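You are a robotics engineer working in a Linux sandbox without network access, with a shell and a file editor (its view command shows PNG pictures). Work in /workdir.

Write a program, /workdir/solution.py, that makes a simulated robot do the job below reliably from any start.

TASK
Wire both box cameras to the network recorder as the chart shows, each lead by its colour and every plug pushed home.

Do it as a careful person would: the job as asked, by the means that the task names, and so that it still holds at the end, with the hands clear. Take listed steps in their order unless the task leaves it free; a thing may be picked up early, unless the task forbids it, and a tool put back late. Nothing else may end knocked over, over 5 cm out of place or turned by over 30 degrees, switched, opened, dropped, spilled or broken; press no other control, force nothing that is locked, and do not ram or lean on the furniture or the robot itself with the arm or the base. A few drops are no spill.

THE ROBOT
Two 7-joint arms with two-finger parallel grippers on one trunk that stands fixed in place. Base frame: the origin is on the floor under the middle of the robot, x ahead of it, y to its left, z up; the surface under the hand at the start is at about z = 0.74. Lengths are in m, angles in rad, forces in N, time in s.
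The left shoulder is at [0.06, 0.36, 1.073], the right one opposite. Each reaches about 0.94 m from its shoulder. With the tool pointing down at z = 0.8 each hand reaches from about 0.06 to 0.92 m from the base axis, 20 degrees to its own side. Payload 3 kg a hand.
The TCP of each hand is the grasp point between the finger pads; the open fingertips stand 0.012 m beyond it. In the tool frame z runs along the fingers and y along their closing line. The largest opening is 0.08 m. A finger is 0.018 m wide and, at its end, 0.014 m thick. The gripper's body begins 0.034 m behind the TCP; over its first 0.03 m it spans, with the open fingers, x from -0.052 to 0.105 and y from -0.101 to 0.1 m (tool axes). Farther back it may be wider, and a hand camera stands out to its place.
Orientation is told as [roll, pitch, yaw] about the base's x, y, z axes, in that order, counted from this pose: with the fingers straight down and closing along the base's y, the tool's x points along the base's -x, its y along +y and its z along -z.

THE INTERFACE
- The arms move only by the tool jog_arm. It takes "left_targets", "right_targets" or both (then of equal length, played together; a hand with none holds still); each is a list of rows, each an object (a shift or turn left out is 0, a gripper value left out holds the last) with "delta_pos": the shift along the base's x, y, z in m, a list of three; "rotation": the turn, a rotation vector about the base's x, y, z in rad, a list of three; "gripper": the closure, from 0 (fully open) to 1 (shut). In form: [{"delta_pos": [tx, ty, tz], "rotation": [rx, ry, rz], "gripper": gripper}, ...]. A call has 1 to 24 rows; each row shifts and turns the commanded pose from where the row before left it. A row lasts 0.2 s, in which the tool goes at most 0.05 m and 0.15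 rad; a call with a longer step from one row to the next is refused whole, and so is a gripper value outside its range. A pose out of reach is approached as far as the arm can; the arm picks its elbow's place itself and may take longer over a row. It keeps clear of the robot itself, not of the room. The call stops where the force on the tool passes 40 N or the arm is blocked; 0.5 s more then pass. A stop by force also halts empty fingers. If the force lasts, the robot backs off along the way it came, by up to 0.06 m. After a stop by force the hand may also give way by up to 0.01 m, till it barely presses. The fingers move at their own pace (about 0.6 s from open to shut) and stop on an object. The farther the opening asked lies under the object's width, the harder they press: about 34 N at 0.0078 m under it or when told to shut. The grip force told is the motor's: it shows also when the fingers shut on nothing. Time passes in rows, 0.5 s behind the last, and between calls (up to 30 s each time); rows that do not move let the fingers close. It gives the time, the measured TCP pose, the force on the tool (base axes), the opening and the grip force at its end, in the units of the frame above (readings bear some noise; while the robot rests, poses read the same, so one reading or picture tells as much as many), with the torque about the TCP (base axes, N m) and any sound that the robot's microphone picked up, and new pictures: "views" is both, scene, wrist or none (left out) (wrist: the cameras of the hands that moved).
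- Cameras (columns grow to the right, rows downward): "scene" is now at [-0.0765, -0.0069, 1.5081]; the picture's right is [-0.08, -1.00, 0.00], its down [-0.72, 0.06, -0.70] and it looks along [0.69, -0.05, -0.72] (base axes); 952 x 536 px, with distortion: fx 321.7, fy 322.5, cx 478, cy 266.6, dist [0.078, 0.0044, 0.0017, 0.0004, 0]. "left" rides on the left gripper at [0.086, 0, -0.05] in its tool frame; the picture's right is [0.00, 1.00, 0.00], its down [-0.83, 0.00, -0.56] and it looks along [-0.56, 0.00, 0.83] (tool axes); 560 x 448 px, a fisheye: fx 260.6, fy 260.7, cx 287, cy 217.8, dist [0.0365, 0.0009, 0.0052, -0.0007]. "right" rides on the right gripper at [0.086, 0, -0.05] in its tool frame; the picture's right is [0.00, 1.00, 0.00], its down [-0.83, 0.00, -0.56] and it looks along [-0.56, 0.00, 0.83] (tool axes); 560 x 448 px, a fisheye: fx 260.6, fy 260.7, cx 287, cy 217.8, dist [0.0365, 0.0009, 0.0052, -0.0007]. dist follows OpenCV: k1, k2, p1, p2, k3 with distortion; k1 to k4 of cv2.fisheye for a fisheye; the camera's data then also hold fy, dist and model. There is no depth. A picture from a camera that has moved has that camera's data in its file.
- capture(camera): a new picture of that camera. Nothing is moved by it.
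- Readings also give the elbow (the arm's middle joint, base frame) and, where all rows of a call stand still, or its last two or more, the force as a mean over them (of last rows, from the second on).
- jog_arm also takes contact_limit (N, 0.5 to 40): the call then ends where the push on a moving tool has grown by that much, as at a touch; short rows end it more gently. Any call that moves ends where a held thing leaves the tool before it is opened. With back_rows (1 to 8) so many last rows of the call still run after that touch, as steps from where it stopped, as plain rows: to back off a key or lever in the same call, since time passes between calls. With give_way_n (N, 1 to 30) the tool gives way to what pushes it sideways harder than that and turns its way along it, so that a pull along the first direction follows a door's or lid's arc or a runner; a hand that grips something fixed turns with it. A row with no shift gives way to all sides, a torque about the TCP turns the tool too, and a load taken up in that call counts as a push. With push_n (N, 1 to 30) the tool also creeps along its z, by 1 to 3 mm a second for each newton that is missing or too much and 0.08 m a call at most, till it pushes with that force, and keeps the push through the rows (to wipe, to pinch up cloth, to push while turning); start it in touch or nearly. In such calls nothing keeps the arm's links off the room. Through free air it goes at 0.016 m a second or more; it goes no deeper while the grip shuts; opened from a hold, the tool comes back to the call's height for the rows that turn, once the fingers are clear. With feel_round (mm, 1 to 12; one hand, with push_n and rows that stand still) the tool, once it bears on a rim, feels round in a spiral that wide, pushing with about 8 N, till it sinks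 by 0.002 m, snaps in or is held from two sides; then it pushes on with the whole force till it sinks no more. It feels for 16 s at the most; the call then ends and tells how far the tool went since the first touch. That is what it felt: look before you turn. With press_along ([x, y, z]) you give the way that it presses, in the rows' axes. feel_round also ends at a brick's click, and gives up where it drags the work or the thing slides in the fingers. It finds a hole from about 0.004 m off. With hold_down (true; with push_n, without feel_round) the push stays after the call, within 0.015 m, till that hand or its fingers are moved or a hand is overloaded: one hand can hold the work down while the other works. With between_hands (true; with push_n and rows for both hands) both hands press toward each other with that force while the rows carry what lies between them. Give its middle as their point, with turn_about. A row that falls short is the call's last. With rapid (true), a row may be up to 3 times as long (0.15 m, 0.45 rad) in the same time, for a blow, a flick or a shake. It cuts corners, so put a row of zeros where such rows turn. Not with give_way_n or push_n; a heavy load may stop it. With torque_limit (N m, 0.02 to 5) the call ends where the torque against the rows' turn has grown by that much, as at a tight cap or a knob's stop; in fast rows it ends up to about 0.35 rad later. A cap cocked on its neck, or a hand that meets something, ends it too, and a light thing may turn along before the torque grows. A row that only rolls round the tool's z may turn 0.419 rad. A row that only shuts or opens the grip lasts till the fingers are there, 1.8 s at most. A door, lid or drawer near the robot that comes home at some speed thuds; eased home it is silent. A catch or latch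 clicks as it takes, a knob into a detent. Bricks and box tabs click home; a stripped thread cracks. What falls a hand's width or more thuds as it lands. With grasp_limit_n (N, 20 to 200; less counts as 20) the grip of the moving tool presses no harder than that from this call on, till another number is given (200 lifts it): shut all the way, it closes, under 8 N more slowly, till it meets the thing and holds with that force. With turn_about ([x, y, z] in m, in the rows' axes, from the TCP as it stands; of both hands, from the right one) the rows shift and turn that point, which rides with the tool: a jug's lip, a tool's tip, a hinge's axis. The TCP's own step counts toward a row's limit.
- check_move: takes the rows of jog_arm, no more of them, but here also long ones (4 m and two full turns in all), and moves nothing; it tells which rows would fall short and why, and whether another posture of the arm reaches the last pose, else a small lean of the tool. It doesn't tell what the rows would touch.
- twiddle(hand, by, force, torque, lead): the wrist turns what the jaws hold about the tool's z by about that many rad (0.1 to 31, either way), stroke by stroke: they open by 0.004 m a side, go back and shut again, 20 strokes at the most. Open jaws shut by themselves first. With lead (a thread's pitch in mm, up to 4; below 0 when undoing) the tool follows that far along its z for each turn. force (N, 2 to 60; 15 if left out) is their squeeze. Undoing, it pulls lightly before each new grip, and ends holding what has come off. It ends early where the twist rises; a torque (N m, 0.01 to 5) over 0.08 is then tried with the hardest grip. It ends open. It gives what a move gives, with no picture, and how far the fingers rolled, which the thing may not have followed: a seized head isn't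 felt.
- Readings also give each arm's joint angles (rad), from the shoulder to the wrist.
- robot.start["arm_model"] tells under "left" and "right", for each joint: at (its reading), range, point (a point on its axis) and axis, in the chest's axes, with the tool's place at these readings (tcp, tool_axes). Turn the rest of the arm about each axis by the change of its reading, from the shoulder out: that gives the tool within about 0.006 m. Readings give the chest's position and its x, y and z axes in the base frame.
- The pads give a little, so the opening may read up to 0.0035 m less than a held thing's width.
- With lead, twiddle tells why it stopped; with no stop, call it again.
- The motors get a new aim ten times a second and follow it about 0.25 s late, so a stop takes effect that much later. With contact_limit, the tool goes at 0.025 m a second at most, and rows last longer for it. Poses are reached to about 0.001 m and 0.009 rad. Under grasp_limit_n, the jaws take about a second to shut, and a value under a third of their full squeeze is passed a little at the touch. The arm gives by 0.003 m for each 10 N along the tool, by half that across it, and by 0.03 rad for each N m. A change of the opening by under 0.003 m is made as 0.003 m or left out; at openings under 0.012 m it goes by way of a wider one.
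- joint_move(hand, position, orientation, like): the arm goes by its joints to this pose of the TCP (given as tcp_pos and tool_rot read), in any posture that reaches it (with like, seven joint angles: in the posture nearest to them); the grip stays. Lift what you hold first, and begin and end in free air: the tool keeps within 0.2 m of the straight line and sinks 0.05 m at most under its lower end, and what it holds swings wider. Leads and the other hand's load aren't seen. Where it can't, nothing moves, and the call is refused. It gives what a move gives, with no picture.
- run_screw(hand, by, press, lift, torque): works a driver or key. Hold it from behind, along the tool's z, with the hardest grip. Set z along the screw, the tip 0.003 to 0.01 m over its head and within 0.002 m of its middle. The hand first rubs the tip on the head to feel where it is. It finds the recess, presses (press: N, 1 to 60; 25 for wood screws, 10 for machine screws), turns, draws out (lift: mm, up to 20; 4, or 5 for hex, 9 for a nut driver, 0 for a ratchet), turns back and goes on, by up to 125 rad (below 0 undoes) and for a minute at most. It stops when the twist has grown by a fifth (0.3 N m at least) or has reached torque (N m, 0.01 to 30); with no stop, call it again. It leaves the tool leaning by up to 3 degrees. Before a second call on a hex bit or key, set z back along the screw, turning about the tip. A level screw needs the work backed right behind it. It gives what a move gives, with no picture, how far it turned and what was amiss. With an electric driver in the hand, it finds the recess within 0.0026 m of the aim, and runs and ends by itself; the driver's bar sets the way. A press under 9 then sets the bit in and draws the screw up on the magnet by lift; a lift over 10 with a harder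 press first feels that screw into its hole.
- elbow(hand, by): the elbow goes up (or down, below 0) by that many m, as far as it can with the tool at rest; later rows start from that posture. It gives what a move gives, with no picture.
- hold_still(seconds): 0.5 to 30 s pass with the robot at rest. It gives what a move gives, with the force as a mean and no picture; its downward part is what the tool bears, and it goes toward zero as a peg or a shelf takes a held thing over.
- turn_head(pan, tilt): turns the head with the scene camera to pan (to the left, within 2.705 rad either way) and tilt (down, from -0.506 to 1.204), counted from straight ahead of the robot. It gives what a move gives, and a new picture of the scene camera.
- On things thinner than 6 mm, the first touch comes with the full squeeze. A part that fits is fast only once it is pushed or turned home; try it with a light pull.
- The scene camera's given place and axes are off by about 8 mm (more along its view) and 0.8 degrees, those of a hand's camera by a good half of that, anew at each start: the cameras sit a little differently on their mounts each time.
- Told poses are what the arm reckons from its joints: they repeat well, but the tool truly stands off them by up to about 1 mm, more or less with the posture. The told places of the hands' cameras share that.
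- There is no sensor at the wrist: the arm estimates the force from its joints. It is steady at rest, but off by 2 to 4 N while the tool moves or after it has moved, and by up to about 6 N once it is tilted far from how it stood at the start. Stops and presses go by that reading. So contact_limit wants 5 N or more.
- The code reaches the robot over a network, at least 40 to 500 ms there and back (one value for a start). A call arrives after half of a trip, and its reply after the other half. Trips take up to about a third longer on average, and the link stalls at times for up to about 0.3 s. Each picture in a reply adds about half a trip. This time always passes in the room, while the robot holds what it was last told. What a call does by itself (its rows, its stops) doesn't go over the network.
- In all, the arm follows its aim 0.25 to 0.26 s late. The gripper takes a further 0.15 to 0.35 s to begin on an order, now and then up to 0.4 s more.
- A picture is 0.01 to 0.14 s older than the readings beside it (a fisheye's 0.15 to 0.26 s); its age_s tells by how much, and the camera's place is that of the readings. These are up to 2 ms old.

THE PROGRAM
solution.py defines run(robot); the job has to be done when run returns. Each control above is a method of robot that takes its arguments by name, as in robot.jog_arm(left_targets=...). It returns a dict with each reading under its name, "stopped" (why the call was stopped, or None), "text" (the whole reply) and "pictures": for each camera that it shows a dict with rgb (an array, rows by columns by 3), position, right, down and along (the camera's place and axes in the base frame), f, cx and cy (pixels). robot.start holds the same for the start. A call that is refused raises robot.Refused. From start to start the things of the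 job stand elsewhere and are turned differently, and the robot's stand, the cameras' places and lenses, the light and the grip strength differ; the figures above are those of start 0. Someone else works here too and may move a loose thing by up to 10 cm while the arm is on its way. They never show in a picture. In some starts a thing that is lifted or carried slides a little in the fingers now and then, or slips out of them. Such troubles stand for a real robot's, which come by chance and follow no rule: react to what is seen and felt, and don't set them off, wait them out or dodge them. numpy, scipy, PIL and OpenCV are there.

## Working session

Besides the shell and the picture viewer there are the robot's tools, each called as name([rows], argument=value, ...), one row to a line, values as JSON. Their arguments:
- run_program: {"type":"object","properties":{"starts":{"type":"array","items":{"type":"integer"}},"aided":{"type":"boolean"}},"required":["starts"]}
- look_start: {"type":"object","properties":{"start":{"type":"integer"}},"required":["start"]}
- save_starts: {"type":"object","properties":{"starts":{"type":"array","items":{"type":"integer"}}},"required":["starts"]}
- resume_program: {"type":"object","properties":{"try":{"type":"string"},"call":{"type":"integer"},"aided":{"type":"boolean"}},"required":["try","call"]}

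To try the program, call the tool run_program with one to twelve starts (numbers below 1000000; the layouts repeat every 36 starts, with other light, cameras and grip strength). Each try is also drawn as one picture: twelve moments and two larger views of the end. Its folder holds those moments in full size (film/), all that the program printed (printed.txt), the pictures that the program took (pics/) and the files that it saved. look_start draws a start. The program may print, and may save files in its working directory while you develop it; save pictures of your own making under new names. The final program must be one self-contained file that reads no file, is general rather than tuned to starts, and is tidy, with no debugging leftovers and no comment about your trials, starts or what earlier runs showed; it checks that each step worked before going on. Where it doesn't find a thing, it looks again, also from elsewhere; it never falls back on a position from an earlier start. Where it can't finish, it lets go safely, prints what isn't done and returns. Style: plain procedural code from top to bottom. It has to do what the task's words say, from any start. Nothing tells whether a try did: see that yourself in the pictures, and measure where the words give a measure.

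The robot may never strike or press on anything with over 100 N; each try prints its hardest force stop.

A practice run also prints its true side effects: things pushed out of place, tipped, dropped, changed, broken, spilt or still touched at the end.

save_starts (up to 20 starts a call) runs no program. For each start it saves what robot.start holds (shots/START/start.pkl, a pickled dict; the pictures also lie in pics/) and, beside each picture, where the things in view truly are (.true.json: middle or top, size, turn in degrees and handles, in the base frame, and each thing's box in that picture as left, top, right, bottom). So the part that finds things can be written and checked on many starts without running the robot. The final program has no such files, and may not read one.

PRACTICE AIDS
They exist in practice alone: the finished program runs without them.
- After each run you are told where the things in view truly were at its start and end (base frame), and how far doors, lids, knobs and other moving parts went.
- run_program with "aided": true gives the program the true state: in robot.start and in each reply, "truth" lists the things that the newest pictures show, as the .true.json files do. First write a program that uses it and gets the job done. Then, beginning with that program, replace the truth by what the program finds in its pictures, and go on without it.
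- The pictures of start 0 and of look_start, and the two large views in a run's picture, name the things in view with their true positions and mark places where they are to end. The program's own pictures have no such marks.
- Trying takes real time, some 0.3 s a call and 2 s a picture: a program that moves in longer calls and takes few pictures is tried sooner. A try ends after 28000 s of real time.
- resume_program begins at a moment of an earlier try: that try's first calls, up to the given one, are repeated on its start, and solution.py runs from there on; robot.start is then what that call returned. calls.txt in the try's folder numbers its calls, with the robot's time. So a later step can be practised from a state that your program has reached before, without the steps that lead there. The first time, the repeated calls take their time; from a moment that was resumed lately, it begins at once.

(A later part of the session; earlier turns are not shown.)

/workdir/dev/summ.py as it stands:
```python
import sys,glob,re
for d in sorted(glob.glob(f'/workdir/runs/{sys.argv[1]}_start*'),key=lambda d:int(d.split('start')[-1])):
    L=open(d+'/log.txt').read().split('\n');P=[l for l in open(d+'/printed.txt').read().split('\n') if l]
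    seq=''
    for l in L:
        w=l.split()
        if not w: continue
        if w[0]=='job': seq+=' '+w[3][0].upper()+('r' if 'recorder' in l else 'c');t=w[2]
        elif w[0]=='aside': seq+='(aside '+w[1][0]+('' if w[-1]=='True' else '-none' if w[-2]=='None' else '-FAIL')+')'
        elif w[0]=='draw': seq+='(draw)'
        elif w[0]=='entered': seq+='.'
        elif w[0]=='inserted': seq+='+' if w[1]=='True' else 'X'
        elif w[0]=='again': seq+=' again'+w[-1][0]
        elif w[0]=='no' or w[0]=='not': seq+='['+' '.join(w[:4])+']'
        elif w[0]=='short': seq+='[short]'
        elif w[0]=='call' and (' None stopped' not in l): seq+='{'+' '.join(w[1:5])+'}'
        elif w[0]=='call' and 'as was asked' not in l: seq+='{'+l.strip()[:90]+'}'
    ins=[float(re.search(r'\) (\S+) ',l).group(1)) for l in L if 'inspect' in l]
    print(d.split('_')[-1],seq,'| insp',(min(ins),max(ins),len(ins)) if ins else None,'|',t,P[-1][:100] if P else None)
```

View /workdir/dev/t.png

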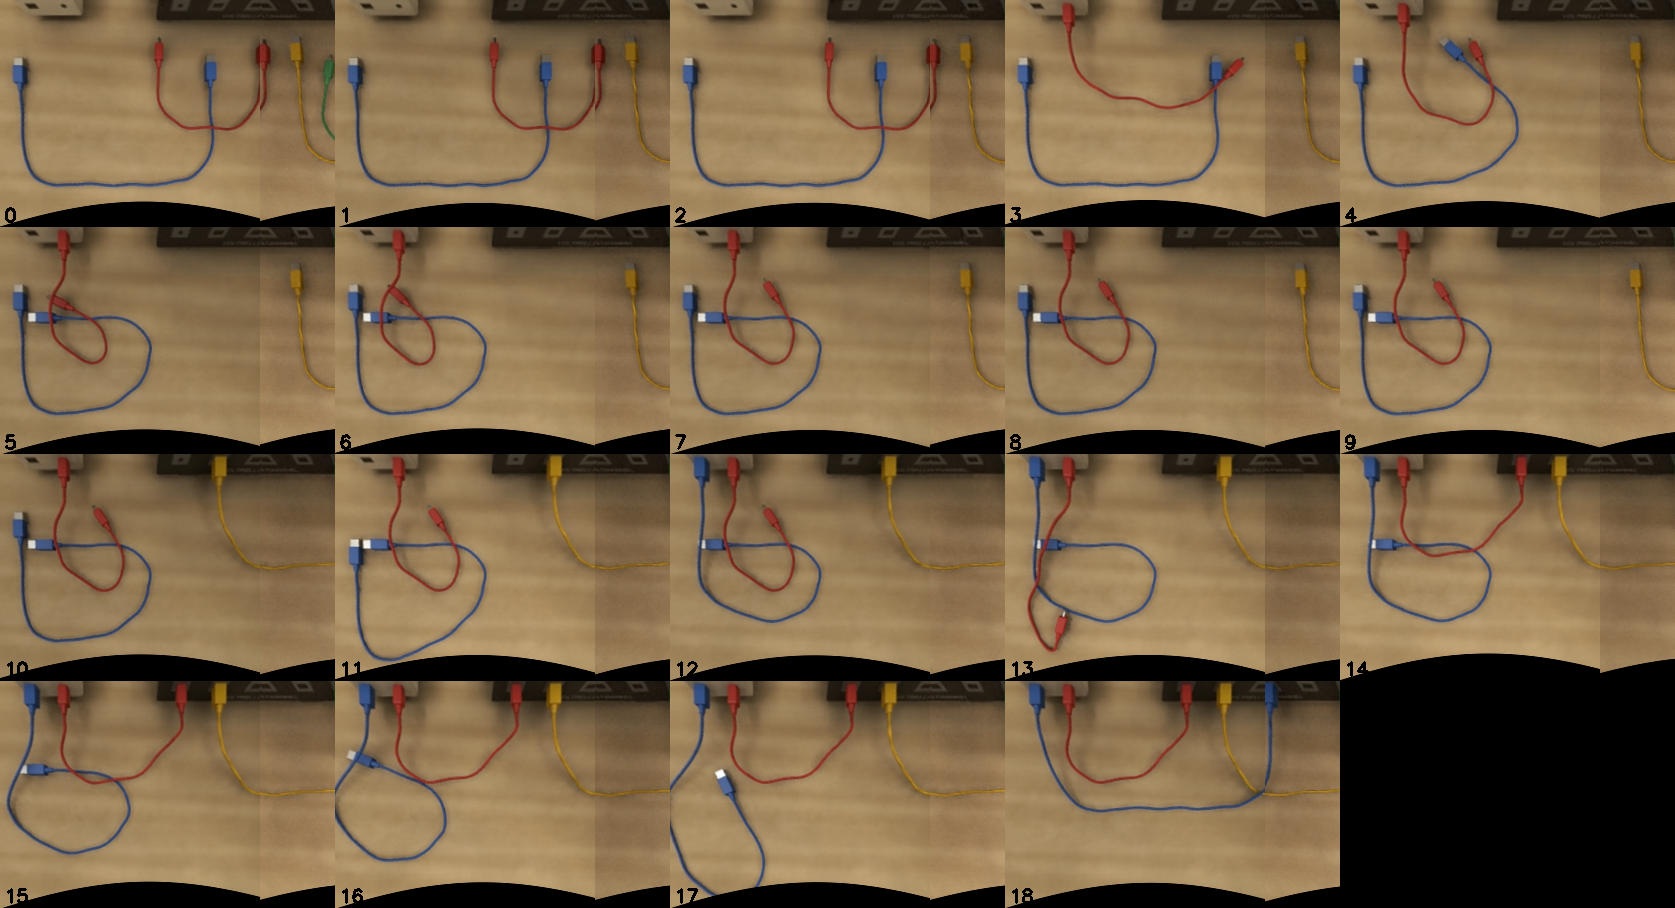

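```bash
cd /workdir; ls; ls dev; cmp solution.py dev/final_022.py && echo same; cat dev/build.sh; wc -l dev/see.py dev/act.py
```

```text
dev
pics
runs
shots
solution.py
start0
a.png
act.py
act_v1.py
b.png
ba0.pkl
ba0.py
base.py
build.sh
cam.py
charttest.py
collect.py
exp.py
final_022.py
holdres.npy
holdtest.py
holdtest2.py
holdtest3.py
lint.py
m0.png
m1.png
m2.png
mont.py
motion.py
off.py
rowfind.py
see.py
see_v1.py
sheet.py
sol_012.py
sol_014.py
sol_016.py
sol_020.py
summ.py
t.png
t0.png
t1.png
t1.py
t10.py
t2.py
t3.py
t4.py
t5.py
t6.py
t7.py
t8.py
t9.py
ta.png
tb.png
tops.py
trtest.py
same
#!/bin/bash
cd /workdir/dev
if [ "$1" = final ]; then cat see.py act.py | grep -v '#D$' | python3 -c "import sys;print(sys.stdin.read().rstrip())" > ../solution.py; else cat see.py act.py > ../solution.py; fi
python3 -c "import ast;ast.parse(open('/workdir/solution.py').read())" && wc -l ../solution.py
  435 dev/see.py
  723 dev/act.py
 1158 total
```

```bash
cd /workdir/dev; cat act.py | sed -n 1,400p
```

```text
# Moving the hands

def tool_axes(yaw, tilt):
    """The tool's axes with the fingers down, leaning towards yaw by tilt."""
    return heading(yaw, -tilt) @ DOWN


def wrapped(angle):
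    return (angle + np.pi) % (2 * np.pi) - np.pi


def told_pose(rig, hand):
    """A tool's place and axes by the newest readings."""
    now = rig["now"]
    return np.array(now[hand + "_tcp_pos"], float), Rotation.from_euler("xyz", now[hand + "_tool_rot"]).as_matrix() @ DOWN


def hand_view(rig, hand):
    import pickle, sys; v = mounted_view(rig["now"]["pictures"][hand], *told_pose(rig, hand), rig["mounts"][hand]); v.pop("rgb"); rig.setdefault("log", []).append((hand, rig["calls"], sys._getframe(1).f_code.co_name, np.array(rig["now"]["pictures"][hand]["position"]), v)); pickle.dump((rig["log"], rig["devices"]), open("views.pkl", "wb")) #D
    return mounted_view(rig["now"]["pictures"][hand], *told_pose(rig, hand), rig["mounts"][hand])


def stretch(hand, place, axes):
    """How far the wrist is from the shoulder."""
    return np.linalg.norm(place - 0.21 * axes[:, 2] - SHOULDER * [1, SIDE[hand], 1])


def clear_of_devices(rig, place, axes):
    """Whether a hand in this pose keeps off the devices and the plugs that sit in them."""
    points = place + HAND @ axes.T
    for name, device in rig["devices"].items():
        ahead, left, up = ((points - device["middle"]) @ heading(device["yaw"])).T
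        size = DEVICES[name]
        hit = (ahead > -0.004) & (ahead < size["depth"]) & (np.abs(left) < size["half"] + 0.004) \
            & (up < size["top"] + 0.003)
        for label, right in size["sockets"].items():
            if (name, label) in rig["filled"]:
                hit |= (ahead > -0.032) & (ahead < 0.0) & (np.abs(left + right) < 0.011) & (up < 0.007)
        if hit.any():
            return False
    return True


def move(rig, goals, step=0.04, opening=None, look=False, **options):
    """Takes each hand straight to its place and axes. Tells whether all got there."""
    ways = {hand: (place - rig["aim"][hand][0], Rotation.from_matrix(axes @ rig["aim"][hand][1].T).as_rotvec())
            for hand, (place, axes) in goals.items()}
    count = max(int(max(np.linalg.norm(shift) / step, np.linalg.norm(spin) / 0.12)) + 1 for shift, spin in ways.values())
    rest = 3 if look else 0
    closure = {} if opening is None else {"gripper": 1 - opening / 0.08}
    rows = {hand: [{"delta_pos": (shift / count).tolist(), "rotation": (spin / count).tolist(), **closure}] * count
            + [{"delta_pos": [0.0, 0.0, 0.0]}] * rest for hand, (shift, spin) in ways.items()}
    for first in range(0, count + rest, 24):
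        views = "wrist" if look and first + 24 >= count + rest else "none"
        targets = {hand + "_targets": rows[hand][first:first + 24] for hand in goals}
        reply = rig["robot"].jog_arm(**targets, views=views, **options)
        rig["now"].update(reply)
        rig["calls"] += 1 #D
        if reply.get("heard") not in (None, "snap") or (reply["stopped"] and options.get("contact_limit", 0) < 20): dbg("      call", rig["calls"], list(goals), reply.get("heard"), (reply["stopped"] or "")[:90], [reply[h + "_contact_force"] for h in goals]) #D
        rig["snapped"] = rig["snapped"] or "snap" in str(reply.get("heard"))
        if reply["stopped"]:
            break
    for hand, goal in goals.items():
        rig["aim"][hand] = told_pose(rig, hand) if reply["stopped"] else goal
    if reply["stopped"] or "contact_limit" in options:
        return not reply["stopped"]
    short = [hand for hand in goals if np.linalg.norm(told_pose(rig, hand)[0] - goals[hand][0]) > 0.005]
    for hand in short:
        dbg("      short", hand, told_pose(rig, hand)[0], goals[hand][0]) #D
        rig["aim"][hand] = told_pose(rig, hand)
    return not short


def shift_hand(rig, hand, by, **options):
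    place, axes = rig["aim"][hand]
    return move(rig, {hand: (place + by, axes)}, **options)


def set_fingers(rig, hand, opening):
    """Opens or shuts the fingers and gives the width at which they stand."""
    shift_hand(rig, hand, np.zeros(3), opening=opening)
    return rig["now"][hand + "_width"]


def rise(rig):
    """Lifts low hands over the devices."""
    for hand in SIDE:
        missing = TRAVEL_Z - rig["aim"][hand][0][2]
        if missing > 0.002:
            shift_hand(rig, hand, missing * UP, step=0.02)


def lower(rig, hand, place, axes):
    """Takes a hand straight down to a place, gently at the end. Tells whether it got there."""
    if move(rig, {hand: (place + 0.022 * UP, axes)}, step=0.025) \
            and move(rig, {hand: (place + 0.003 * UP, axes)}, step=0.005, contact_limit=10):
        move(rig, {hand: (place, axes)}, step=0.0011, contact_limit=8)
    return told_pose(rig, hand)[0][2] < place[2] + 0.0035


def bench_place(rig, before, left, height):
    """A place before the recorder's face, to the left of its middle and over the bench."""
    recorder = rig["devices"]["recorder"]
    return np.r_[recorder["middle"][:2], BENCH] + heading(recorder["yaw"]) @ [-before, left, height]


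def travel(rig, hand, place, axes, span=(), **options):
    """Takes an empty hand to a place over the devices' height, with the other hand out of its way to all of span."""
    rise(rig)
    other = "left" if hand == "right" else "right"
    aside = max(SIDE[other] * point[1] + 0.36 for point in (place, *span))
    parked, now = np.array([0.55, SIDE[other] * max(aside, 0.2), BENCH + 0.24]), rig["aim"][other][0]
    if SIDE[other] * now[1] < aside - 0.01:
        move(rig, {other: (parked, tool_axes(0.0, 0.0))})
    return move(rig, {hand: (place, axes)}, **options)


# Looking round

def measure_mounts(rig):
    """Finds how both hand cameras sit, from pictures of the open fingers against the bench."""
    for ahead, aside in ((0.45, 0.22), (0.40, 0.16), (0.48, 0.28)):
        goals = {hand: (np.array([ahead, aside * side, BENCH + 0.14]), tool_axes(0.0, -0.4)) for hand, side in SIDE.items()}
        if not move(rig, goals, opening=0.08, look=True):
            continue
        for hand in SIDE:
            mount, share = measure_mount(rig["now"]["pictures"][hand], *told_pose(rig, hand), rig["now"][hand + "_width"])
            dbg("mount", hand, np.round(mount[0] * 1000, 1), share) #D
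            if share > 0.8:
                rig["mounts"].setdefault(hand, mount)
        if len(rig["mounts"]) == 2:
            return True
    return False


def look_at_face(rig, device):
    """A near view of a device's sockets by the nearer hand, or None."""
    hand = "left" if device["middle"][1] > 0 else "right"
    place = device["middle"] + heading(device["yaw"]) @ [-0.058, 0.0, 0.07]
    arrived = travel(rig, hand, place, tool_axes(device["yaw"], 0.2), opening=0.08, look=True)
    return hand_view(rig, hand) if arrived else None


def find_recorder(rig):
    """Looks for the recorder from afar with both hands, then measures it from near by."""
    for ahead, aside in ((0.56, 0.15), (0.48, 0.15), (0.56, 0.32)):
        rise(rig)
        goals = {hand: (np.array([ahead, aside * side, BENCH + 0.27]), tool_axes(0.0, 0.2)) for hand, side in SIDE.items()}
        if not move(rig, goals, look=True):
            continue
        guess = max((search_face(hand_view(rig, hand), "recorder", np.array([ahead + 0.2, aside * side, SOCKET_Z]),
                                 np.arange(-3, 4) * 0.08, np.arange(-0.15, 0.151, 0.006), 0.25, 0.003)
                     for hand, side in SIDE.items()), key=lambda face: face["score"])
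        dbg("recorder guess", guess) #D
        view = look_at_face(rig, guess) if guess["score"] > 0.55 else None
        recorder = view and measure_device(view, "recorder", guess, 0.04)
        if recorder:
            rig["devices"]["recorder"] = recorder
            return True
    return False


def find_cameras(rig):
    """Looks along the recorder's line on both sides for the box cameras."""
    for aside in (0.3, -0.3, 0.42, -0.42, 0.22, -0.22):
        guess = {"middle": bench_place(rig, 0.0, aside, SOCKET_Z - BENCH), "yaw": rig["devices"]["recorder"]["yaw"]}
        view = look_at_face(rig, guess)
        for name in DEVICES:
            camera = view and name not in rig["devices"] and measure_device(view, name, guess, 0.09)
            if camera:
                rig["devices"][name] = camera
        if len(rig["devices"]) == len(DEVICES):
            return True
    return False


def find_wiring(rig):
    """Reads the chart that stands behind the recorder."""
    yaw = rig["devices"]["recorder"]["yaw"]
    for hand, before, left in (("left", 0.13, 0.0), ("right", 0.13, 0.0), ("left", 0.08, 0.04), ("right", 0.2, -0.04)):
        if travel(rig, hand, bench_place(rig, before, left, 0.22), tool_axes(yaw, 0.65), opening=0.08, look=True):
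            view = hand_view(rig, hand)
            chart = find_chart(view, bench_place(rig, -0.2, 0.0, 0.15), yaw)
            rig["wiring"] = chart and read_chart(view, *chart)
            if rig["wiring"]:
                return True
    return False


def seat(rig, socket):
    """The middle and axes of a plug's body when it is home in a socket."""
    device = rig["devices"][socket[0]]
    axes = heading(device["yaw"])
    return socket_place(device, *socket) - BODY * axes[:, 0], axes


def survey(rig, further, wider):
    """Looks over the bench with both hands. Gives the sockets that hold their plug and the loose plugs."""
    rise(rig)
    yaw = rig["devices"]["recorder"]["yaw"]
    goals = {hand: (bench_place(rig, 0.09 + further, side * (0.18 + wider), 0.22), tool_axes(yaw, -0.12))
             for hand, side in SIDE.items()}
    if not move(rig, goals, opening=0.08, look=True):
        return None
    views = [hand_view(rig, hand) for hand in SIDE]
    filled, plugs = [], []
    for colour, sockets in rig["wiring"].items():
        for socket in sockets:
            centre, axes = seat(rig, socket)
            shown = max(colour_area(view, [colour], centre + 0.003 * UP, axes, 0.010, 0.005) for view in views) > 100
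            if shown and socket in rig["entered"]:
                filled.append(socket)
        seated = [seat(rig, socket)[0] for socket in sockets if socket in filled]
        found = [{**plug, "view": view} for view in views
                 for plug in find_plugs(view, colour, view["eye"] + [0.06, 0.0, 0.0], 0.21, 0.28)]
        found.sort(key=lambda plug: np.linalg.norm(plug["centre"] - plug["view"]["eye"]))
        loose = []
        for plug in found:
            ray = (plug["centre"] - plug["view"]["eye"]) / np.linalg.norm(plug["centre"] - plug["view"]["eye"])
            if all(np.linalg.norm(np.cross(centre - plug["centre"], ray)) > 0.018 for centre in seated) \
                    and all(np.linalg.norm(plug["centre"] - known["centre"]) > 0.013 for known in loose):
                loose.append(plug)
        plugs += sorted(loose, key=lambda plug: -plug["share"])[:len(sockets) - len(seated)]
    return filled, [{**plug, "cable": trace_cable(plug["view"], plug)} for plug in plugs]


# Handling plugs and cables

def grasp_height(tilt, clearance):
    """The tool's height at which the fingertips stand this far over the bench."""
    return BENCH + 0.012 * np.cos(tilt) + 0.009 * np.sin(tilt) + clearance


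def fingers_free(place, axes, plugs):
    """Whether the open fingers come down beside all these plugs."""
    for plug in plugs:
        points = plug["centre"] + np.linspace(-0.02, 0.024, 9)[:, None] * heading(plug["yaw"])[:, 0]
        along, across, _ = ((points - place) @ axes).T
        if np.any((np.abs(along) < 0.018) & (np.abs(across) < OPENING / 2 + 0.022)):
            return False
    return True


def in_field(rig, place, sockets):
    """Whether a plug at this place would lie under or close beside a lead that hangs from these sockets."""
    ahead, left, _ = np.array([(place - centre) @ axes for centre, axes in (seat(rig, socket) for socket in sockets)]).T
    return ahead.max() > -0.155 and left.min() < 0.033 and left.max() > -0.033


def plugged_ends(rig, colour):
    return [socket for socket in rig["wiring"][colour] if socket in rig["filled"]]


def among(place, places):
    return any(np.linalg.norm(place[:2] - other[:2]) < 0.012 for other in places)


def plan_grasp(rig, hands, plug, goal, neighbours):
    """A hand and its pose to take a plug to a goal, or None where the plug has to be drawn free first."""
    view, axes, foreign = plug["view"], heading(plug["yaw"]), others(plug["colour"])
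    place = plug["centre"] - 0.004 * axes[:, 0]
    covered = colour_area(view, foreign, plug["centre"] + 0.007 * UP, axes, 0.013, 0.004) > 8
    hanging = [colour for colour in foreign
               if any(in_field(rig, place - [0.04, 0.0, 0.0], [socket]) for socket in plugged_ends(rig, colour))]
    if covered or colour_area(view, hanging, place + 0.022 * UP, axes, 0.009, OPENING / 2 + 0.012) > 20 \
            or abs(wrapped(plug["yaw"])) > 1.9 or not fingers_free(place, axes, neighbours):
        return None
    cable_beside = colour_area(view, foreign, place - 0.004 * UP, axes, 0.012, OPENING / 2 + 0.015) > 8
    for clearance in (0.0044,) if cable_beside else (0.0014, 0.0044):
        for tilt in (0.2, 0.3):
            for skew in (0.0, 0.15, -0.15):
                pose = np.r_[place[:2], grasp_height(tilt, clearance)], tool_axes(plug["yaw"] + skew, tilt)
                strain = {hand: max(stretch(hand, *pose), stretch(hand, goal, tool_axes(0.0, tilt))) for hand in hands}
                hand = min(strain, key=strain.get)
                if strain[hand] < REACH and clear_of_devices(rig, *pose):
                    return hand, pose
    return None


def holds_plug(rig, hand, colour):
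    """Whether the fingers stand as wide as the plug's body, less the pads' give."""
    return -0.0015 < rig["now"][hand + "_width"] - 2 * PLUG[KIND[colour]]["half"][1] < 0.0005


def pick(rig, hand, plug, goal, neighbours):
    """Grips a plug after a near look. Gives its middle and axes in the tool frame, or None."""
    for _ in range(3):
        above = np.r_[plug["centre"][:2], TRAVEL_Z], tool_axes(plug["yaw"], 0.2)
        if not travel(rig, hand, *above, span=[goal], opening=OPENING, look=True):
            return None
        view = hand_view(rig, hand)
        found = [near for near in find_plugs(view, plug["colour"], plug["centre"], 0.05, 0.05) if near["share"] > 0.55]
        if not found:
            dbg("    not found at hover") #D
            return None
        near = {**min(found, key=lambda near: np.linalg.norm(near["centre"] - plug["centre"])), "view": view}
        dbg("    near", np.round(near["centre"], 4), round(near["yaw"], 2), round(near["share"], 2)) #D
        plan = plan_grasp(rig, [hand], near, goal, neighbours)
        if plan is None:
            dbg("    no plan at hover") #D
            return None
        steady = np.linalg.norm(near["centre"] - plug["centre"]) < 0.015 and abs(wrapped(near["yaw"] - plug["yaw"])) < 0.35
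        plug = near
        if steady:
            break
    place, axes = plan[1]
    if move(rig, {hand: (np.r_[place[:2], TRAVEL_Z - 0.01], axes)}) and lower(rig, hand, place, axes):
        set_fingers(rig, hand, 0.0)
        dbg("    grasp", np.round(place, 4), np.round(rig["now"][hand + "_tool_rot"], 2), rig["now"][hand + "_width"], rig["now"][hand + "_grasp_force"]) #D
        if holds_plug(rig, hand, plug["colour"]):
            tcp, tool = told_pose(rig, hand)
            return (plug["centre"] - tcp) @ tool * [1, 0, 1], tool.T @ np.c_[np.cross(tool[:, 1], UP), tool[:, 1], UP]
        set_fingers(rig, hand, OPENING)
    return None


def carrying(hold, centre, axes):
    """The tool's pose that brings a held plug to this middle and these axes."""
    tool = axes @ hold[1].T
    return centre - tool @ hold[0], tool


def held_plug(rig, hand, hold):
    """The middle and axes of a held plug in the base frame."""
    tcp, tool = told_pose(rig, hand)
    return tcp + tool @ hold[0], tool @ hold[1]


def check_hold(rig, hand, colour, hold):
    """The held plug's pose in the tool frame as the newest picture shows it, or None."""
    view = hand_view(rig, hand)
    centre, axes = held_plug(rig, hand, hold)
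    leeway = [0.002, 0.0004, 0.004, 0.01, 0.12, 0.015]
    fits = [fit_plug(view, colour, centre + drop * UP, axes @ turn([0.0, pitch, 0.0]), leeway)
            for drop, pitch in ((0.0, 0.0), (-0.004, 0.0), (0.0, 0.25), (0.0, -0.25))]
    centre, axes, share = max(fits, key=lambda fit: fit[2] + 0.12 * (fit is fits[0]))
    seen = (centre - view["tcp"]) @ view["tool"], view["tool"].T @ axes
    dbg("    hold", np.round((seen[0] - hold[0]) @ hold[1] * 1000, 1), np.round(Rotation.from_matrix(hold[1].T @ seen[1]).as_rotvec(), 3), np.round([f[2] for f in fits], 2)) #D
    truth_hold(rig, hand, colour, centre, axes) #D
    rig["log"][-1][4].update(colour=colour, hold=hold, truth=[t for t in rig["now"].get("truth", []) if colour in t["name"] and "plug" in t["name"]]) #D
    return seen if share > 0.4 else None


def firm(hold):
    """Whether a plug sits in the fingers so that it can be pushed home."""
    ahead, _, up = hold[0] @ hold[1]
    tilt = np.arcsin(hold[1][2, 0])
    return -0.0005 < ahead < 0.012 and up > -0.0145 and -0.05 < tilt < 0.42


def push_home(rig, hand, hold, home, ahead):
    """Pushes a plug that is lined up with its socket straight in till it snaps. Tells whether it is home."""
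    rig["snapped"] = False
    missing = (home - held_plug(rig, hand, hold)[0]) @ ahead
    for limit in (26, 32):
        shift_hand(rig, hand, (missing + 0.012) * ahead, step=0.0013, contact_limit=limit)
        missing = (home - held_plug(rig, hand, hold)[0]) @ ahead
        dbg("    pushed", limit, round(missing * 1000, 1), rig["snapped"], rig["now"][hand + "_contact_force"]) #D
        if rig["snapped"] or not 0.0005 < missing < 0.009:
            break
    if not rig["snapped"] and missing > 0.002:
        return False
    # The hand gives way after a stop and may take the plug along, so it presses on again before it lets go.
    for _ in range(4):
        shift_hand(rig, hand, 0.0015 * ahead)
        dbg("    press", round((home - held_plug(rig, hand, hold)[0]) @ ahead * 1000, 1), rig["now"][hand + "_contact_force"]) #D
        if rig["now"][hand + "_contact_force"] @ ahead < -11:
            break
    return True


def carry(rig, hand, hold, goal, axes):
    """Lifts a gripped plug, keeping it off the devices, and takes it over the other leads to above a goal."""
    centre, lying = held_plug(rig, hand, hold)
    back = max(0.003, (centre - bench_place(rig, 0.041, 0.0, 0.0)) @ axes[:, 0])
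    return (shift_hand(rig, hand, 0.012 * UP - back * lying[:, 0], step=0.012)
            and shift_hand(rig, hand, (CARRY_Z - 0.012 - centre[2]) * UP, step=0.02)
            and move(rig, {hand: carrying(hold, np.r_[goal[:2], CARRY_Z], axes)}, step=0.005, contact_limit=18))


def insert(rig, hand, colour, socket, hold):
    """Carries a gripped plug to its socket and pushes it home. Tells whether it did, and gives the last known hold."""
    home, axes = seat(rig, socket)
    ahead, nose = axes[:, 0], PLUG[KIND[colour]]["nose"]
    before = home - (nose + 0.028) * ahead
    if not carry(rig, hand, hold, before, axes):
        return False, hold
    for left, up in ((0, 0), (0, 0), (0, 0.0018), (0, -0.0018), (0.0018, 0), (-0.0018, 0)):
        arrived = move(rig, {hand: carrying(hold, before - 0.013 * UP, axes)}, step=0.015, look=True)
        if not (arrived and holds_plug(rig, hand, colour)):
            return False, hold
        seen = check_hold(rig, hand, colour, hold)
        if seen is None or not firm(seen):
            return False, seen or hold
        hold = seen
        device = rig["devices"][socket[0]]
        hole = find_hole(hand_view(rig, hand), KIND[colour], socket_place(device, *socket), device["yaw"], 0.003, 0.0025)
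        dbg("    hole", None if hole is None else np.round((hole - socket_place(device, *socket)) * 1000, 1)) #D
```

```bash
cd /workdir/dev; cat act.py | sed -n 400,800p
```

```text
        dbg("    hole", None if hole is None else np.round((hole - socket_place(device, *socket)) * 1000, 1)) #D
        target = (home if hole is None else hole - BODY * ahead) + axes @ [0.0, left, up]
        mouth = target - (nose + 0.004) * ahead
        if not move(rig, {hand: carrying(hold, mouth, axes)}, step=0.012):
            return False, hold
        miss = mouth - held_plug(rig, hand, hold)[0]
        if np.linalg.norm(np.cross(miss, ahead)) > 0.0003:
            shift_hand(rig, hand, miss)
        dbg("    entered", np.round(miss * 1000, 1), np.round((held_plug(rig, hand, hold)[0] - mouth) * 1000, 1)) #D
        done = push_home(rig, hand, hold, home, ahead)
        rig["entered"][socket] = rig["snapped"]
        if done:
            return True, hold
        shift_hand(rig, hand, -0.018 * ahead, step=0.004)
    return False, hold


def put_down(rig, hand, hold, spot):
    """Lays a held plug level on the bench, nose towards the devices, and lets go."""
    axes = heading(rig["devices"]["recorder"]["yaw"])
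    if rig["now"][hand + "_width"] > 0.002:
        place, tool = carrying(hold, np.r_[spot[:2], BENCH + 0.0075], axes)
        if not 0.0 < tool[:, 2] @ axes[:, 0] < 0.35:
            tool = axes @ tool_axes(0.0, 0.2)
        place[2] = max(place[2], grasp_height(0.35, 0.001))
        move(rig, {hand: (np.r_[place[:2], CARRY_Z], tool)}, step=0.02)
        lower(rig, hand, place, tool)
    set_fingers(rig, hand, OPENING)


def spot_cost(rig, job, spot, held_at, tail):
    """How bad it is to bring a plug to a spot by holding its lead at a place that is so far behind it."""
    plug, socket, mate = job
    recorder = rig["devices"]["recorder"]
    axes = heading(recorder["yaw"])
    ahead, left, _ = (spot - recorder["middle"]) @ axes
    foreign = others(plug["colour"])
    cost = colour_area(plug["view"], foreign, spot, axes, 0.03, 0.035) \
        + 0.3 * colour_area(plug["view"], foreign, spot - 0.09 * axes[:, 0], axes, 0.06, 0.015)
    cost += 3e4 * (max(0.0, ahead + 0.07) + max(0.0, abs(left) - 0.36) + max(0.0, 0.45 - held_at[0]))
    for colour in foreign:
        hung = plugged_ends(rig, colour)
        cost += 200 * bool(hung and in_field(rig, spot, hung))
    if mate in rig["filled"]:
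        slack = np.linalg.norm(seat(rig, socket)[0] - seat(rig, mate)[0]) + 0.06 - tail
        cost += 3e4 * max(0.0, np.linalg.norm(held_at - seat(rig, mate)[0] + 0.025 * axes[:, 0]) - slack)
    return cost


def open_spot(rig, job, near, befores):
    """The best spot for a plug close to a place, at one of these distances before the devices."""
    recorder = rig["devices"]["recorder"]
    left = (near - recorder["middle"]) @ heading(recorder["yaw"])[:, 1]
    return min((bench_place(rig, before, left + aside, 0.004) for before in befores for aside in np.arange(-7, 8) * 0.015),
               key=lambda spot: spot_cost(rig, job, spot, spot, 0.0) + 1e3 * np.linalg.norm(spot - near))


def plan_draw(rig, plug, neighbours):
    """A hand and its pose on a free stretch of a plug's cable, behind what lies over it, and that station's number."""
    cable, plans = plug["cable"], []
    crossed = max([index + 4 for index, station in enumerate(cable[:30]) if station["over"]], default=0)
    for index, station in list(enumerate(cable))[3:]:
        for skew in (0.0, 0.3, -0.3):
            yaw = np.arctan(np.tan(station["yaw"])) + skew
            place, axes = np.r_[station["place"][:2], grasp_height(0.0, 0.0024)], tool_axes(yaw, 0.0)
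            hand = min(SIDE, key=lambda hand: stretch(hand, place, axes))
            if stretch(hand, place, axes) < REACH and clear_of_devices(rig, place, axes):
                clutter = sum(colour_area(plug["view"], others(plug["colour"]), station["place"] + up * UP,
                                          heading(yaw), 0.014, 0.026) for up in (0.0, 0.022))
                cost = clutter + 2 * index + 60 * abs(skew) + 150 * (index < crossed) \
                    + 300 * among(place, rig["vain draws"]) \
                    + 500 * (not fingers_free(station["place"], heading(yaw), neighbours))
                plans.append((cost, hand, place, yaw, index))
    return min(plans, key=lambda plan: plan[0])[1:] if plans else None


def draw_free(rig, job, neighbours):
    """Draws a plug by its cable to an open spot, without taking the fingers through another lead."""
    plug = job[0]
    plan = plan_draw(rig, plug, neighbours)
    if plan is None:
        dbg("    no draw plan") #D
        return
    hand, place, yaw, index = plan
    tail = 0.019 + 0.005 * index
    end_axes = tool_axes(np.clip(yaw - wrapped(plug["cable"][index]["yaw"]), -1.4, 1.4), 0.0)

    def cost(way):
        angle, length = way
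        end = place - length * heading(angle)[:, 0]
        lands = end + tail * (plug["centre"] - end) / np.linalg.norm(plug["centre"] - end)
        swept = sum(colour_area(plug["view"], others(plug["colour"]), np.r_[(place + end)[:2] / 2, BENCH + up],
                                heading(angle), length / 2 + 0.01, 0.018) for up in (0.004, 0.026))
        return spot_cost(rig, job, np.r_[lands[:2], BENCH + 0.004], end, tail) + 2 * swept + 500 * length \
            + 30 * abs(angle) + 300 * (np.linalg.norm(lands - plug["centre"]) < 0.03) \
            + 1e4 * (not clear_of_devices(rig, end, end_axes))

    ways = [(angle, length) for angle in np.arange(-7, 8) * 0.25 for length in np.arange(0.04, 0.17, 0.02)]
    angle, length = min(ways, key=cost)
    way = -heading(angle)[:, 0]
    dbg("    draw", hand, np.round(place, 3), round(yaw, 2), index, angle, round(length, 2), round(cost((angle, length)))) #D
    axes = tool_axes(yaw, 0.0)
    drawn = False
    if travel(rig, hand, np.r_[place[:2], TRAVEL_Z], axes, span=[place + length * way], opening=0.023):
        if lower(rig, hand, place, axes) and 0.0015 < set_fingers(rig, hand, 0.0) < 0.011:
            dbg("    cable width", rig["now"][hand + "_width"], rig["now"][hand + "_tcp_pos"]) #D
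            lifted = place + 0.004 * UP
            drawn = move(rig, {hand: (lifted + 0.015 * way, axes)}, step=0.005) \
                and move(rig, {hand: (lifted + length * way, end_axes)}, step=0.005, contact_limit=9)
            if not drawn:
                shift_hand(rig, hand, -min((rig["aim"][hand][0] - place) @ way, 0.04) * way, step=0.01)
        set_fingers(rig, hand, 0.023)
    if not drawn:
        dbg("    no success drawing") #D
        rig["vain draws"].append(place)


# The job

def pair_up(rig, plugs):
    """Jobs of a loose plug, its socket and the socket of the lead's other end, such that no lead crosses itself."""
    jobs = []
    for colour, sockets in rig["wiring"].items():
        ends = sorted((plug for plug in plugs if plug["colour"] == colour), key=lambda plug: plug["centre"][1])
        free = sorted((socket for socket in sockets if socket not in rig["filled"]),
                      key=lambda socket: seat(rig, socket)[0][1])
        if len(ends) == 1:
            free.sort(key=lambda socket: np.linalg.norm(seat(rig, socket)[0] - ends[0]["centre"]))
        jobs += [(plug, socket, sockets[1 - sockets.index(socket)]) for plug, socket in zip(ends, free)]
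    return jobs


def leads_over(plug):
    return {colour for station in plug["cable"] for colour in station["over"]}


def in_the_way(rig, job, jobs):
    """The jobs whose plugs this job's lead would come to hang over, or whose cables lie on this one."""
    plug, socket, mate = job
    hung = [socket, mate] if KIND[plug["colour"]] == "power" or mate in rig["filled"] else [socket]
    found = []
    for other in jobs:
        crossings = [station["place"] for station in plug["cable"] if other[0]["colour"] in station["over"]]
        lies_on = any(np.linalg.norm(station["place"] - crossing) < 0.01
                      for station in other[0]["cable"] for crossing in crossings)
        if other[0]["colour"] != plug["colour"] and (lies_on or in_field(rig, other[0]["centre"], hung)):
            found.append(other)
    return found


def would_hook(rig, job):
    """Whether the way to its socket takes a plug over a plugged-in lead that its cable runs under."""
    plug, socket, _ = job
    home, axes = seat(rig, socket)
    way = (home - 0.04 * axes[:, 0] - plug["centre"]) * [1, 1, 0]
    fixed = [colour for colour in leads_over(plug) if plugged_ends(rig, colour)]
    return colour_area(plug["view"], fixed, plug["centre"] + way / 2 + 0.02 * UP, heading(np.arctan2(way[1], way[0])),
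                       np.linalg.norm(way) / 2 + 0.002, 0.004) > 10


def rank(rig, job, jobs):
    """Short leads come first, since the long ones run round them; then what disturbs the others least."""
    plug, socket, _ = job
    drag = sum(abs(np.linalg.norm(other["centre"] - seat(rig, socket)[0]) - 0.15)
               + 0.1 * in_field(rig, other["centre"], [socket])
               for other, _, _ in jobs if other["colour"] == plug["colour"] and other is not plug)
    hindrances = len(in_the_way(rig, job, jobs)) + len(leads_over(plug))
    return rig["tries"][socket] // 4, KIND[plug["colour"]] == "net", hindrances, drag


def grip(rig, plug, goal, plugs):
    """Picks a plug up where that can be done. Gives the hand and the hold; the hand is None where nothing was tried."""
    neighbours = [other for other in plugs if other is not plug]
    plan = None if among(plug["centre"], rig["vain picks"]) else plan_grasp(rig, SIDE, plug, goal, neighbours)
    if plan is None:
        return None, None
    hold = pick(rig, plan[0], plug, goal, neighbours)
    if hold is None:
        rig["vain picks"].append(plug["centre"])
    return plan[0], hold


def do_next(rig, plugs):
    """Does one step: lays a plug aside that is in the way, draws the next plug free or plugs it in."""
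    jobs = pair_up(rig, plugs)
    job = min(jobs, key=lambda job: rank(rig, job, jobs))
    plug, socket, _ = job
    dbg("job", rig["calls"], rig["now"]["time"], plug["colour"], np.round(plug["centre"], 3), round(plug["yaw"], 2), socket, rank(rig, job, jobs), leads_over(plug)) #D
    for other in in_the_way(rig, job, jobs):
        if rig["moved"][other[1]] < 2 and not leads_over(other[0]):
            spot = open_spot(rig, other, other[0]["centre"] - [0.04, 0.0, 0.0], (0.185, 0.21, 0.24, 0.27))
            hand, hold = grip(rig, other[0], spot, plugs)
            dbg("  aside", other[0]["colour"], np.round(other[0]["centre"], 3), np.round(spot, 3), hand, hold is not None) #D
            if hold:
                rig["moved"][other[1]] += 1
                carry(rig, hand, hold, spot, seat(rig, socket)[1])
                put_down(rig, hand, hold, spot)
            if hand:
                return
    rig["tries"][socket] += 1
    home, axes = seat(rig, socket)
    hand, hold = (None, None) if rig["tries"][socket] <= 2 and would_hook(rig, job) else grip(rig, plug, home, plugs)
    if hand is None:
        draw_free(rig, job, [other for other in plugs if other is not plug])
        rig["vain picks"].clear()
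    elif hold:
        done, hold = insert(rig, hand, plug["colour"], socket, hold)
        dbg("  inserted", done) #D
        if done:
            set_fingers(rig, hand, OPENING)
        else:
            if holds_plug(rig, hand, plug["colour"]):
                rig["entered"].pop(socket, None)
            near = held_plug(rig, hand, hold)[0] - 0.05 * axes[:, 0]
            put_down(rig, hand, hold, open_spot(rig, job, near, (0.08, 0.11, 0.14, 0.17, 0.2)))


def stands_out(rig, view, socket, colour):
    """How far a socket's plug stands out in a near view, or None where it doesn't show."""
    home, axes = seat(rig, socket)
    leeway = [0.005, 0.0005, 0.0002, 0.02, 0.02, 0.02]
    fits = [fit_plug(view, colour, home - out * axes[:, 0], axes, leeway, (5, 3, 2)) for out in (0.0, 0.005)]
    centre, _, share = max(fits, key=lambda fit: fit[2])
    dbg("  inspect", socket, round((home - centre) @ axes[:, 0] * 1000, 1), np.round([f[2] for f in fits], 2)) #D
    return max(0.0, (home - centre) @ axes[:, 0]) if share > 0.3 else None


def inspect(rig):
    """The plugs that weren't both heard to snap in and seen to be home: socket, colour and how far they stand out."""
    doubtful = []
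    for name in sorted(DEVICES, key=lambda name: -rig["devices"][name]["middle"][1]):
        view = look_at_face(rig, rig["devices"][name])
        for colour, sockets in rig["wiring"].items():
            for socket in sockets:
                if socket[0] == name:
                    out = view and stands_out(rig, view, socket, colour)
                    if out is None or out > 0.0009 or not rig["entered"].get(socket):
                        doubtful.append((socket, colour, out or 0.0))
    return doubtful


def push_again(rig, socket, colour, out):
    """Grips a plug that sits in its socket and pushes it home."""
    home, axes = seat(rig, socket)
    hand = "left" if home[1] > 0 else "right"
    hold = np.array([0.004, 0.0, -0.0085]) @ tool_axes(0.0, 0.2), tool_axes(0.0, 0.2).T
    place, tool = carrying(hold, home - out * axes[:, 0], axes)
    if not (travel(rig, hand, np.r_[place[:2], TRAVEL_Z], tool, opening=OPENING)
            and move(rig, {hand: (place, tool)}, step=0.005, contact_limit=8)):
        return False
    if set_fingers(rig, hand, 0.0) < 0.008:
        rig["entered"].pop(socket, None)
    done = holds_plug(rig, hand, colour) and push_home(rig, hand, hold, home, axes[:, 0])
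    dbg("  again", socket, done) #D
    set_fingers(rig, hand, OPENING)
    return done


def wire_up(rig):
    """Does the job and gives what is left undone."""
    if not measure_mounts(rig):
        return "all leads: the hand cameras didn't see the fingers"
    if not (find_recorder(rig) and find_cameras(rig)):
        return "all leads: not all three devices were found"
    dbg(rig["devices"]) #D
    if not find_wiring(rig):
        return "all leads: the chart couldn't be read"
    dbg(rig["wiring"]) #D
    sockets = [socket for pair in rig["wiring"].values() for socket in pair]
    rig["tries"], rig["moved"] = dict.fromkeys(sockets, 0), dict.fromkeys(sockets, 0)
    lookouts = [(0.0, 0.0), (0.12, 0.0), (0.03, 0.14), (-0.04, -0.04)]
    undone, pressed, blind = sockets, set(), 0
    for _ in range(45):
        rig["filled"], plugs = survey(rig, *lookouts[blind % len(lookouts)]) or (rig["filled"], [])
        undone = [socket for socket in sockets if socket not in rig["filled"]]
        dbg("survey", len(rig["filled"]), [(p["colour"], np.round(p["centre"][:2], 3).tolist(), round(float(p["yaw"]), 2), round(float(p["share"]), 2)) for p in plugs]) #D
        if plugs:
            blind = 0
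            pressed.clear()
            do_next(rig, plugs)
        elif undone:
            blind += 1
            if blind == 2 * len(lookouts):
                break
        else:
            amiss = [(socket, colour, out) for socket, colour, out in inspect(rig) if socket not in pressed or out > 0.002]
            if not amiss:
                return None
            undone = [socket for socket, _, _ in amiss]
            pressed.update(socket for socket, colour, out in amiss if push_again(rig, socket, colour, out))
    return "the plugs of " + ", ".join(" ".join(socket) for socket in undone)


def run(robot):
    rig = {"robot": robot,
           "now": dict(robot.start),  # the newest readings
           "mounts": {},  # per hand, its camera's place and axes on the tool
           "devices": {},  # per device, the middle and yaw of its row of sockets
           "entered": {},  # the sockets that a plug was pushed into, and whether it snapped in
           "filled": [],  # those of them in which the newest survey showed the plug
           "vain picks": [],  # places at which a plug couldn't be gripped
           "vain draws": [],  # places at which a cable couldn't be drawn
           "snapped": False}
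    rig["calls"] = 0 #D
    rig["aim"] = {hand: told_pose(rig, hand) for hand in SIDE}
    try:
        undone = wire_up(rig)
    except robot.Refused as refusal:
        undone = f"the rest of the wiring, since a move was refused: {refusal}"
        for hand in SIDE:
            if rig["now"][hand + "_width"] < OPENING:
                set_fingers(rig, hand, OPENING)
    rise(rig)
    move(rig, {hand: (np.array([0.52, 0.28 * side, BENCH + 0.28]), tool_axes(0.0, 0.0)) for hand, side in SIDE.items()})
    print("Both cameras are wired." if undone is None else "Not done: " + undone)


def truth_hold(rig, hand, colour, centre, axes): #D
    for t in rig["now"].get("truth", []): #D
        if colour in t["name"] and "plug" in t["name"] and np.linalg.norm(np.array(t["centre"]) - centre) < 0.03: #D
            c = np.array(t["centre"]) - (0.0015 * axes[:, 0] if KIND[colour] == "net" else 0) #D
            dbg("      truth err", np.round((centre - c) * 1000, 1), "tilt", t["tilt"], "fit", round(90 + np.degrees(np.arcsin(axes[2, 0])), 1), "yaw", t["yaw"], "in tool", np.round((c - told_pose(rig, hand)[0]) * 1000, 1)) #D
def dbg(*a): #D
    with open("log.txt", "a") as f: print(*a, file=f) #D
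```

```bash
cd /workdir/dev; ls ../runs | tail -8; python3 summ.py 024; ls ../runs/024*; cat see.py | sed -n 1,80p
```

```text
023_start684017
023_start720021
023_start756023
023_start792027
023_start828030
023_start864034
024_start648012
024_start684017
start648012  Rr.+ Rc.+ Gc.+ Gr(aside y) Gr.+ Bc.+ Br.+ Yc.+ Yr.+ | insp (-1.3, 0.5, 8) | 336.3 Both cameras are wired.
start684017  Gr.+ Gc.+ Rc.+ Rr(draw) Rr(draw) Rr(draw) Rr(draw) Yc(draw) Yc.+ Yr.+ Bc(draw) Bc.+ Br(aside r) Rr.+ Br(draw) Br(draw) Br(draw) Br.+ | insp (-0.4, 0.5, 8) | 493.3 Both cameras are wired.
../runs/024_start648012:
calls.txt
film
film.png
log.txt
pics
printed.txt
solution.py
views.pkl

../runs/024_start684017:
calls.txt
film
film.png
log.txt
pics
printed.txt
solution.py
views.pkl
"""Wires both box cameras to the network recorder.

The hand cameras measure the devices and read the chart. Then, plug by plug, the robot surveys the bench, clears what
lies in the way, grips the plug, lines it up with its socket and pushes it home. At the end it inspects every plug.
"""
import cv2
import numpy as np
from scipy.optimize import least_squares
from scipy.spatial.transform import Rotation

BENCH = 0.74
SOCKET_Z = BENCH + 0.040
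UP = np.array([0.0, 0.0, 1.0])

# How far the middle of a plug's body lies before the device's face when it is home.
BODY = 0.013
# Plugs: half sizes of the body (along, across, up), its edge radius and the length of the nose.
PLUG = {"net": {"half": np.array([0.013, 0.00735, 0.0064]), "radius": 0.0015, "nose": 0.013},
        "power": {"half": np.array([0.013, 0.0064, 0.0064]), "radius": 0.0025, "nose": 0.010}}
KIND = {"blue": "net", "yellow": "net", "red": "power", "green": "power"}

# Devices, as seen from the front: half width, depth, top and the lettering's height over the sockets,
# shades of face and lettering, and the sockets with their places to the right of the middle.
DEVICES = {
    "recorder": {"half": 0.155, "depth": 0.11, "top": 0.029, "label": 0.019, "shade": 0.22, "print": 0.55,
                 "sockets": {"12V A": -0.125, "CH 1": -0.075, "CH 2": -0.025,
                             "CH 3": 0.025, "CH 4": 0.075, "12V B": 0.125}},
    "white camera": {"half": 0.039, "depth": 0.16, "top": 0.035, "label": 0.023, "shade": 0.85, "print": 0.55,
                     "sockets": {"NET": -0.021, "12V": 0.021}},
    "grey camera": {"half": 0.039, "depth": 0.16, "top": 0.035, "label": 0.023, "shade": 0.35, "print": 0.5,
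                    "sockets": {"12V": -0.021, "NET": 0.021}}}

# The chart leans back and draws the devices as boxes in a row: middle, half width, shade and scale of the sockets' places.
CHART_LEAN = 0.5
CHART = {"white camera": (-0.167, 0.037, 0.9, 0.83),
         "recorder": (0.0, 0.0915, 0.25, 0.55),
         "grey camera": (0.167, 0.037, 0.45, 0.83)}
# In which proportions the chart's inks darken the paper's red, green and blue.
INK = {"blue": [0.76, 0.60, 0.26], "yellow": [0.06, 0.22, 0.97], "red": [0.18, 0.66, 0.73], "green": [0.67, 0.36, 0.65]}

SIDE = {"left": 1, "right": -1}
SHOULDER = np.array([0.06, 0.36, 1.073])
REACH = 0.79  # from the shoulder to the wrist
DOWN = np.diag([-1.0, 1.0, -1.0])
TRAVEL_Z = SOCKET_Z + 0.055  # of an empty hand
CARRY_Z = SOCKET_Z + 0.02  # of a carried plug
OPENING = 0.027  # of the fingers around a plug

# The hand as boxes in the tool frame: fingers, body, the block on its front, camera.
HAND = np.vstack([np.stack(np.meshgrid(*np.linspace(low, high, 12).T), -1).reshape(-1, 3) for low, high in (
    ([-0.011, -0.034, -0.034], [0.011, 0.034, 0.012]), ([-0.020, -0.101, -0.100], [0.020, 0.101, -0.034]),
    ([-0.052, -0.017, -0.081], [-0.020, 0.017, -0.046]), ([0.072, -0.016, -0.083], [0.112, 0.016, -0.049]))])


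# Geometry and pictures

def turn(vector):
    return Rotation.from_rotvec(vector).as_matrix()


def heading(yaw, pitch=0.0):
    """Axes (along, left, up) of a thing that points towards yaw, nose down by pitch."""
    return turn([0.0, 0.0, yaw]) @ turn([0.0, pitch, 0.0])


def make_view(picture):
    """A picture with its camera's told pose and lens."""
    return {"rgb": np.asarray(picture["rgb"], np.float32), "eye": np.array(picture["position"], float),
            "axes": np.array([picture["right"], picture["down"], picture["along"]], float),
            "focal": np.array([picture["f"], picture.get("fy", picture["f"])]),
            "centre": np.array([picture["cx"], picture["cy"]]),
            "dist": np.array(picture.get("dist", [0.0] * 5), float), "fisheye": picture.get("model") == "fisheye"}


def mounted_view(picture, tcp, tool, mount):
    """A hand camera's picture, posed by the tool's reading and the camera's measured place on the tool."""
    return {**make_view(picture), "eye": tcp + tool @ mount[0], "axes": mount[1] @ tool.T, "tcp": tcp, "tool": tool}


def project(view, points):
```

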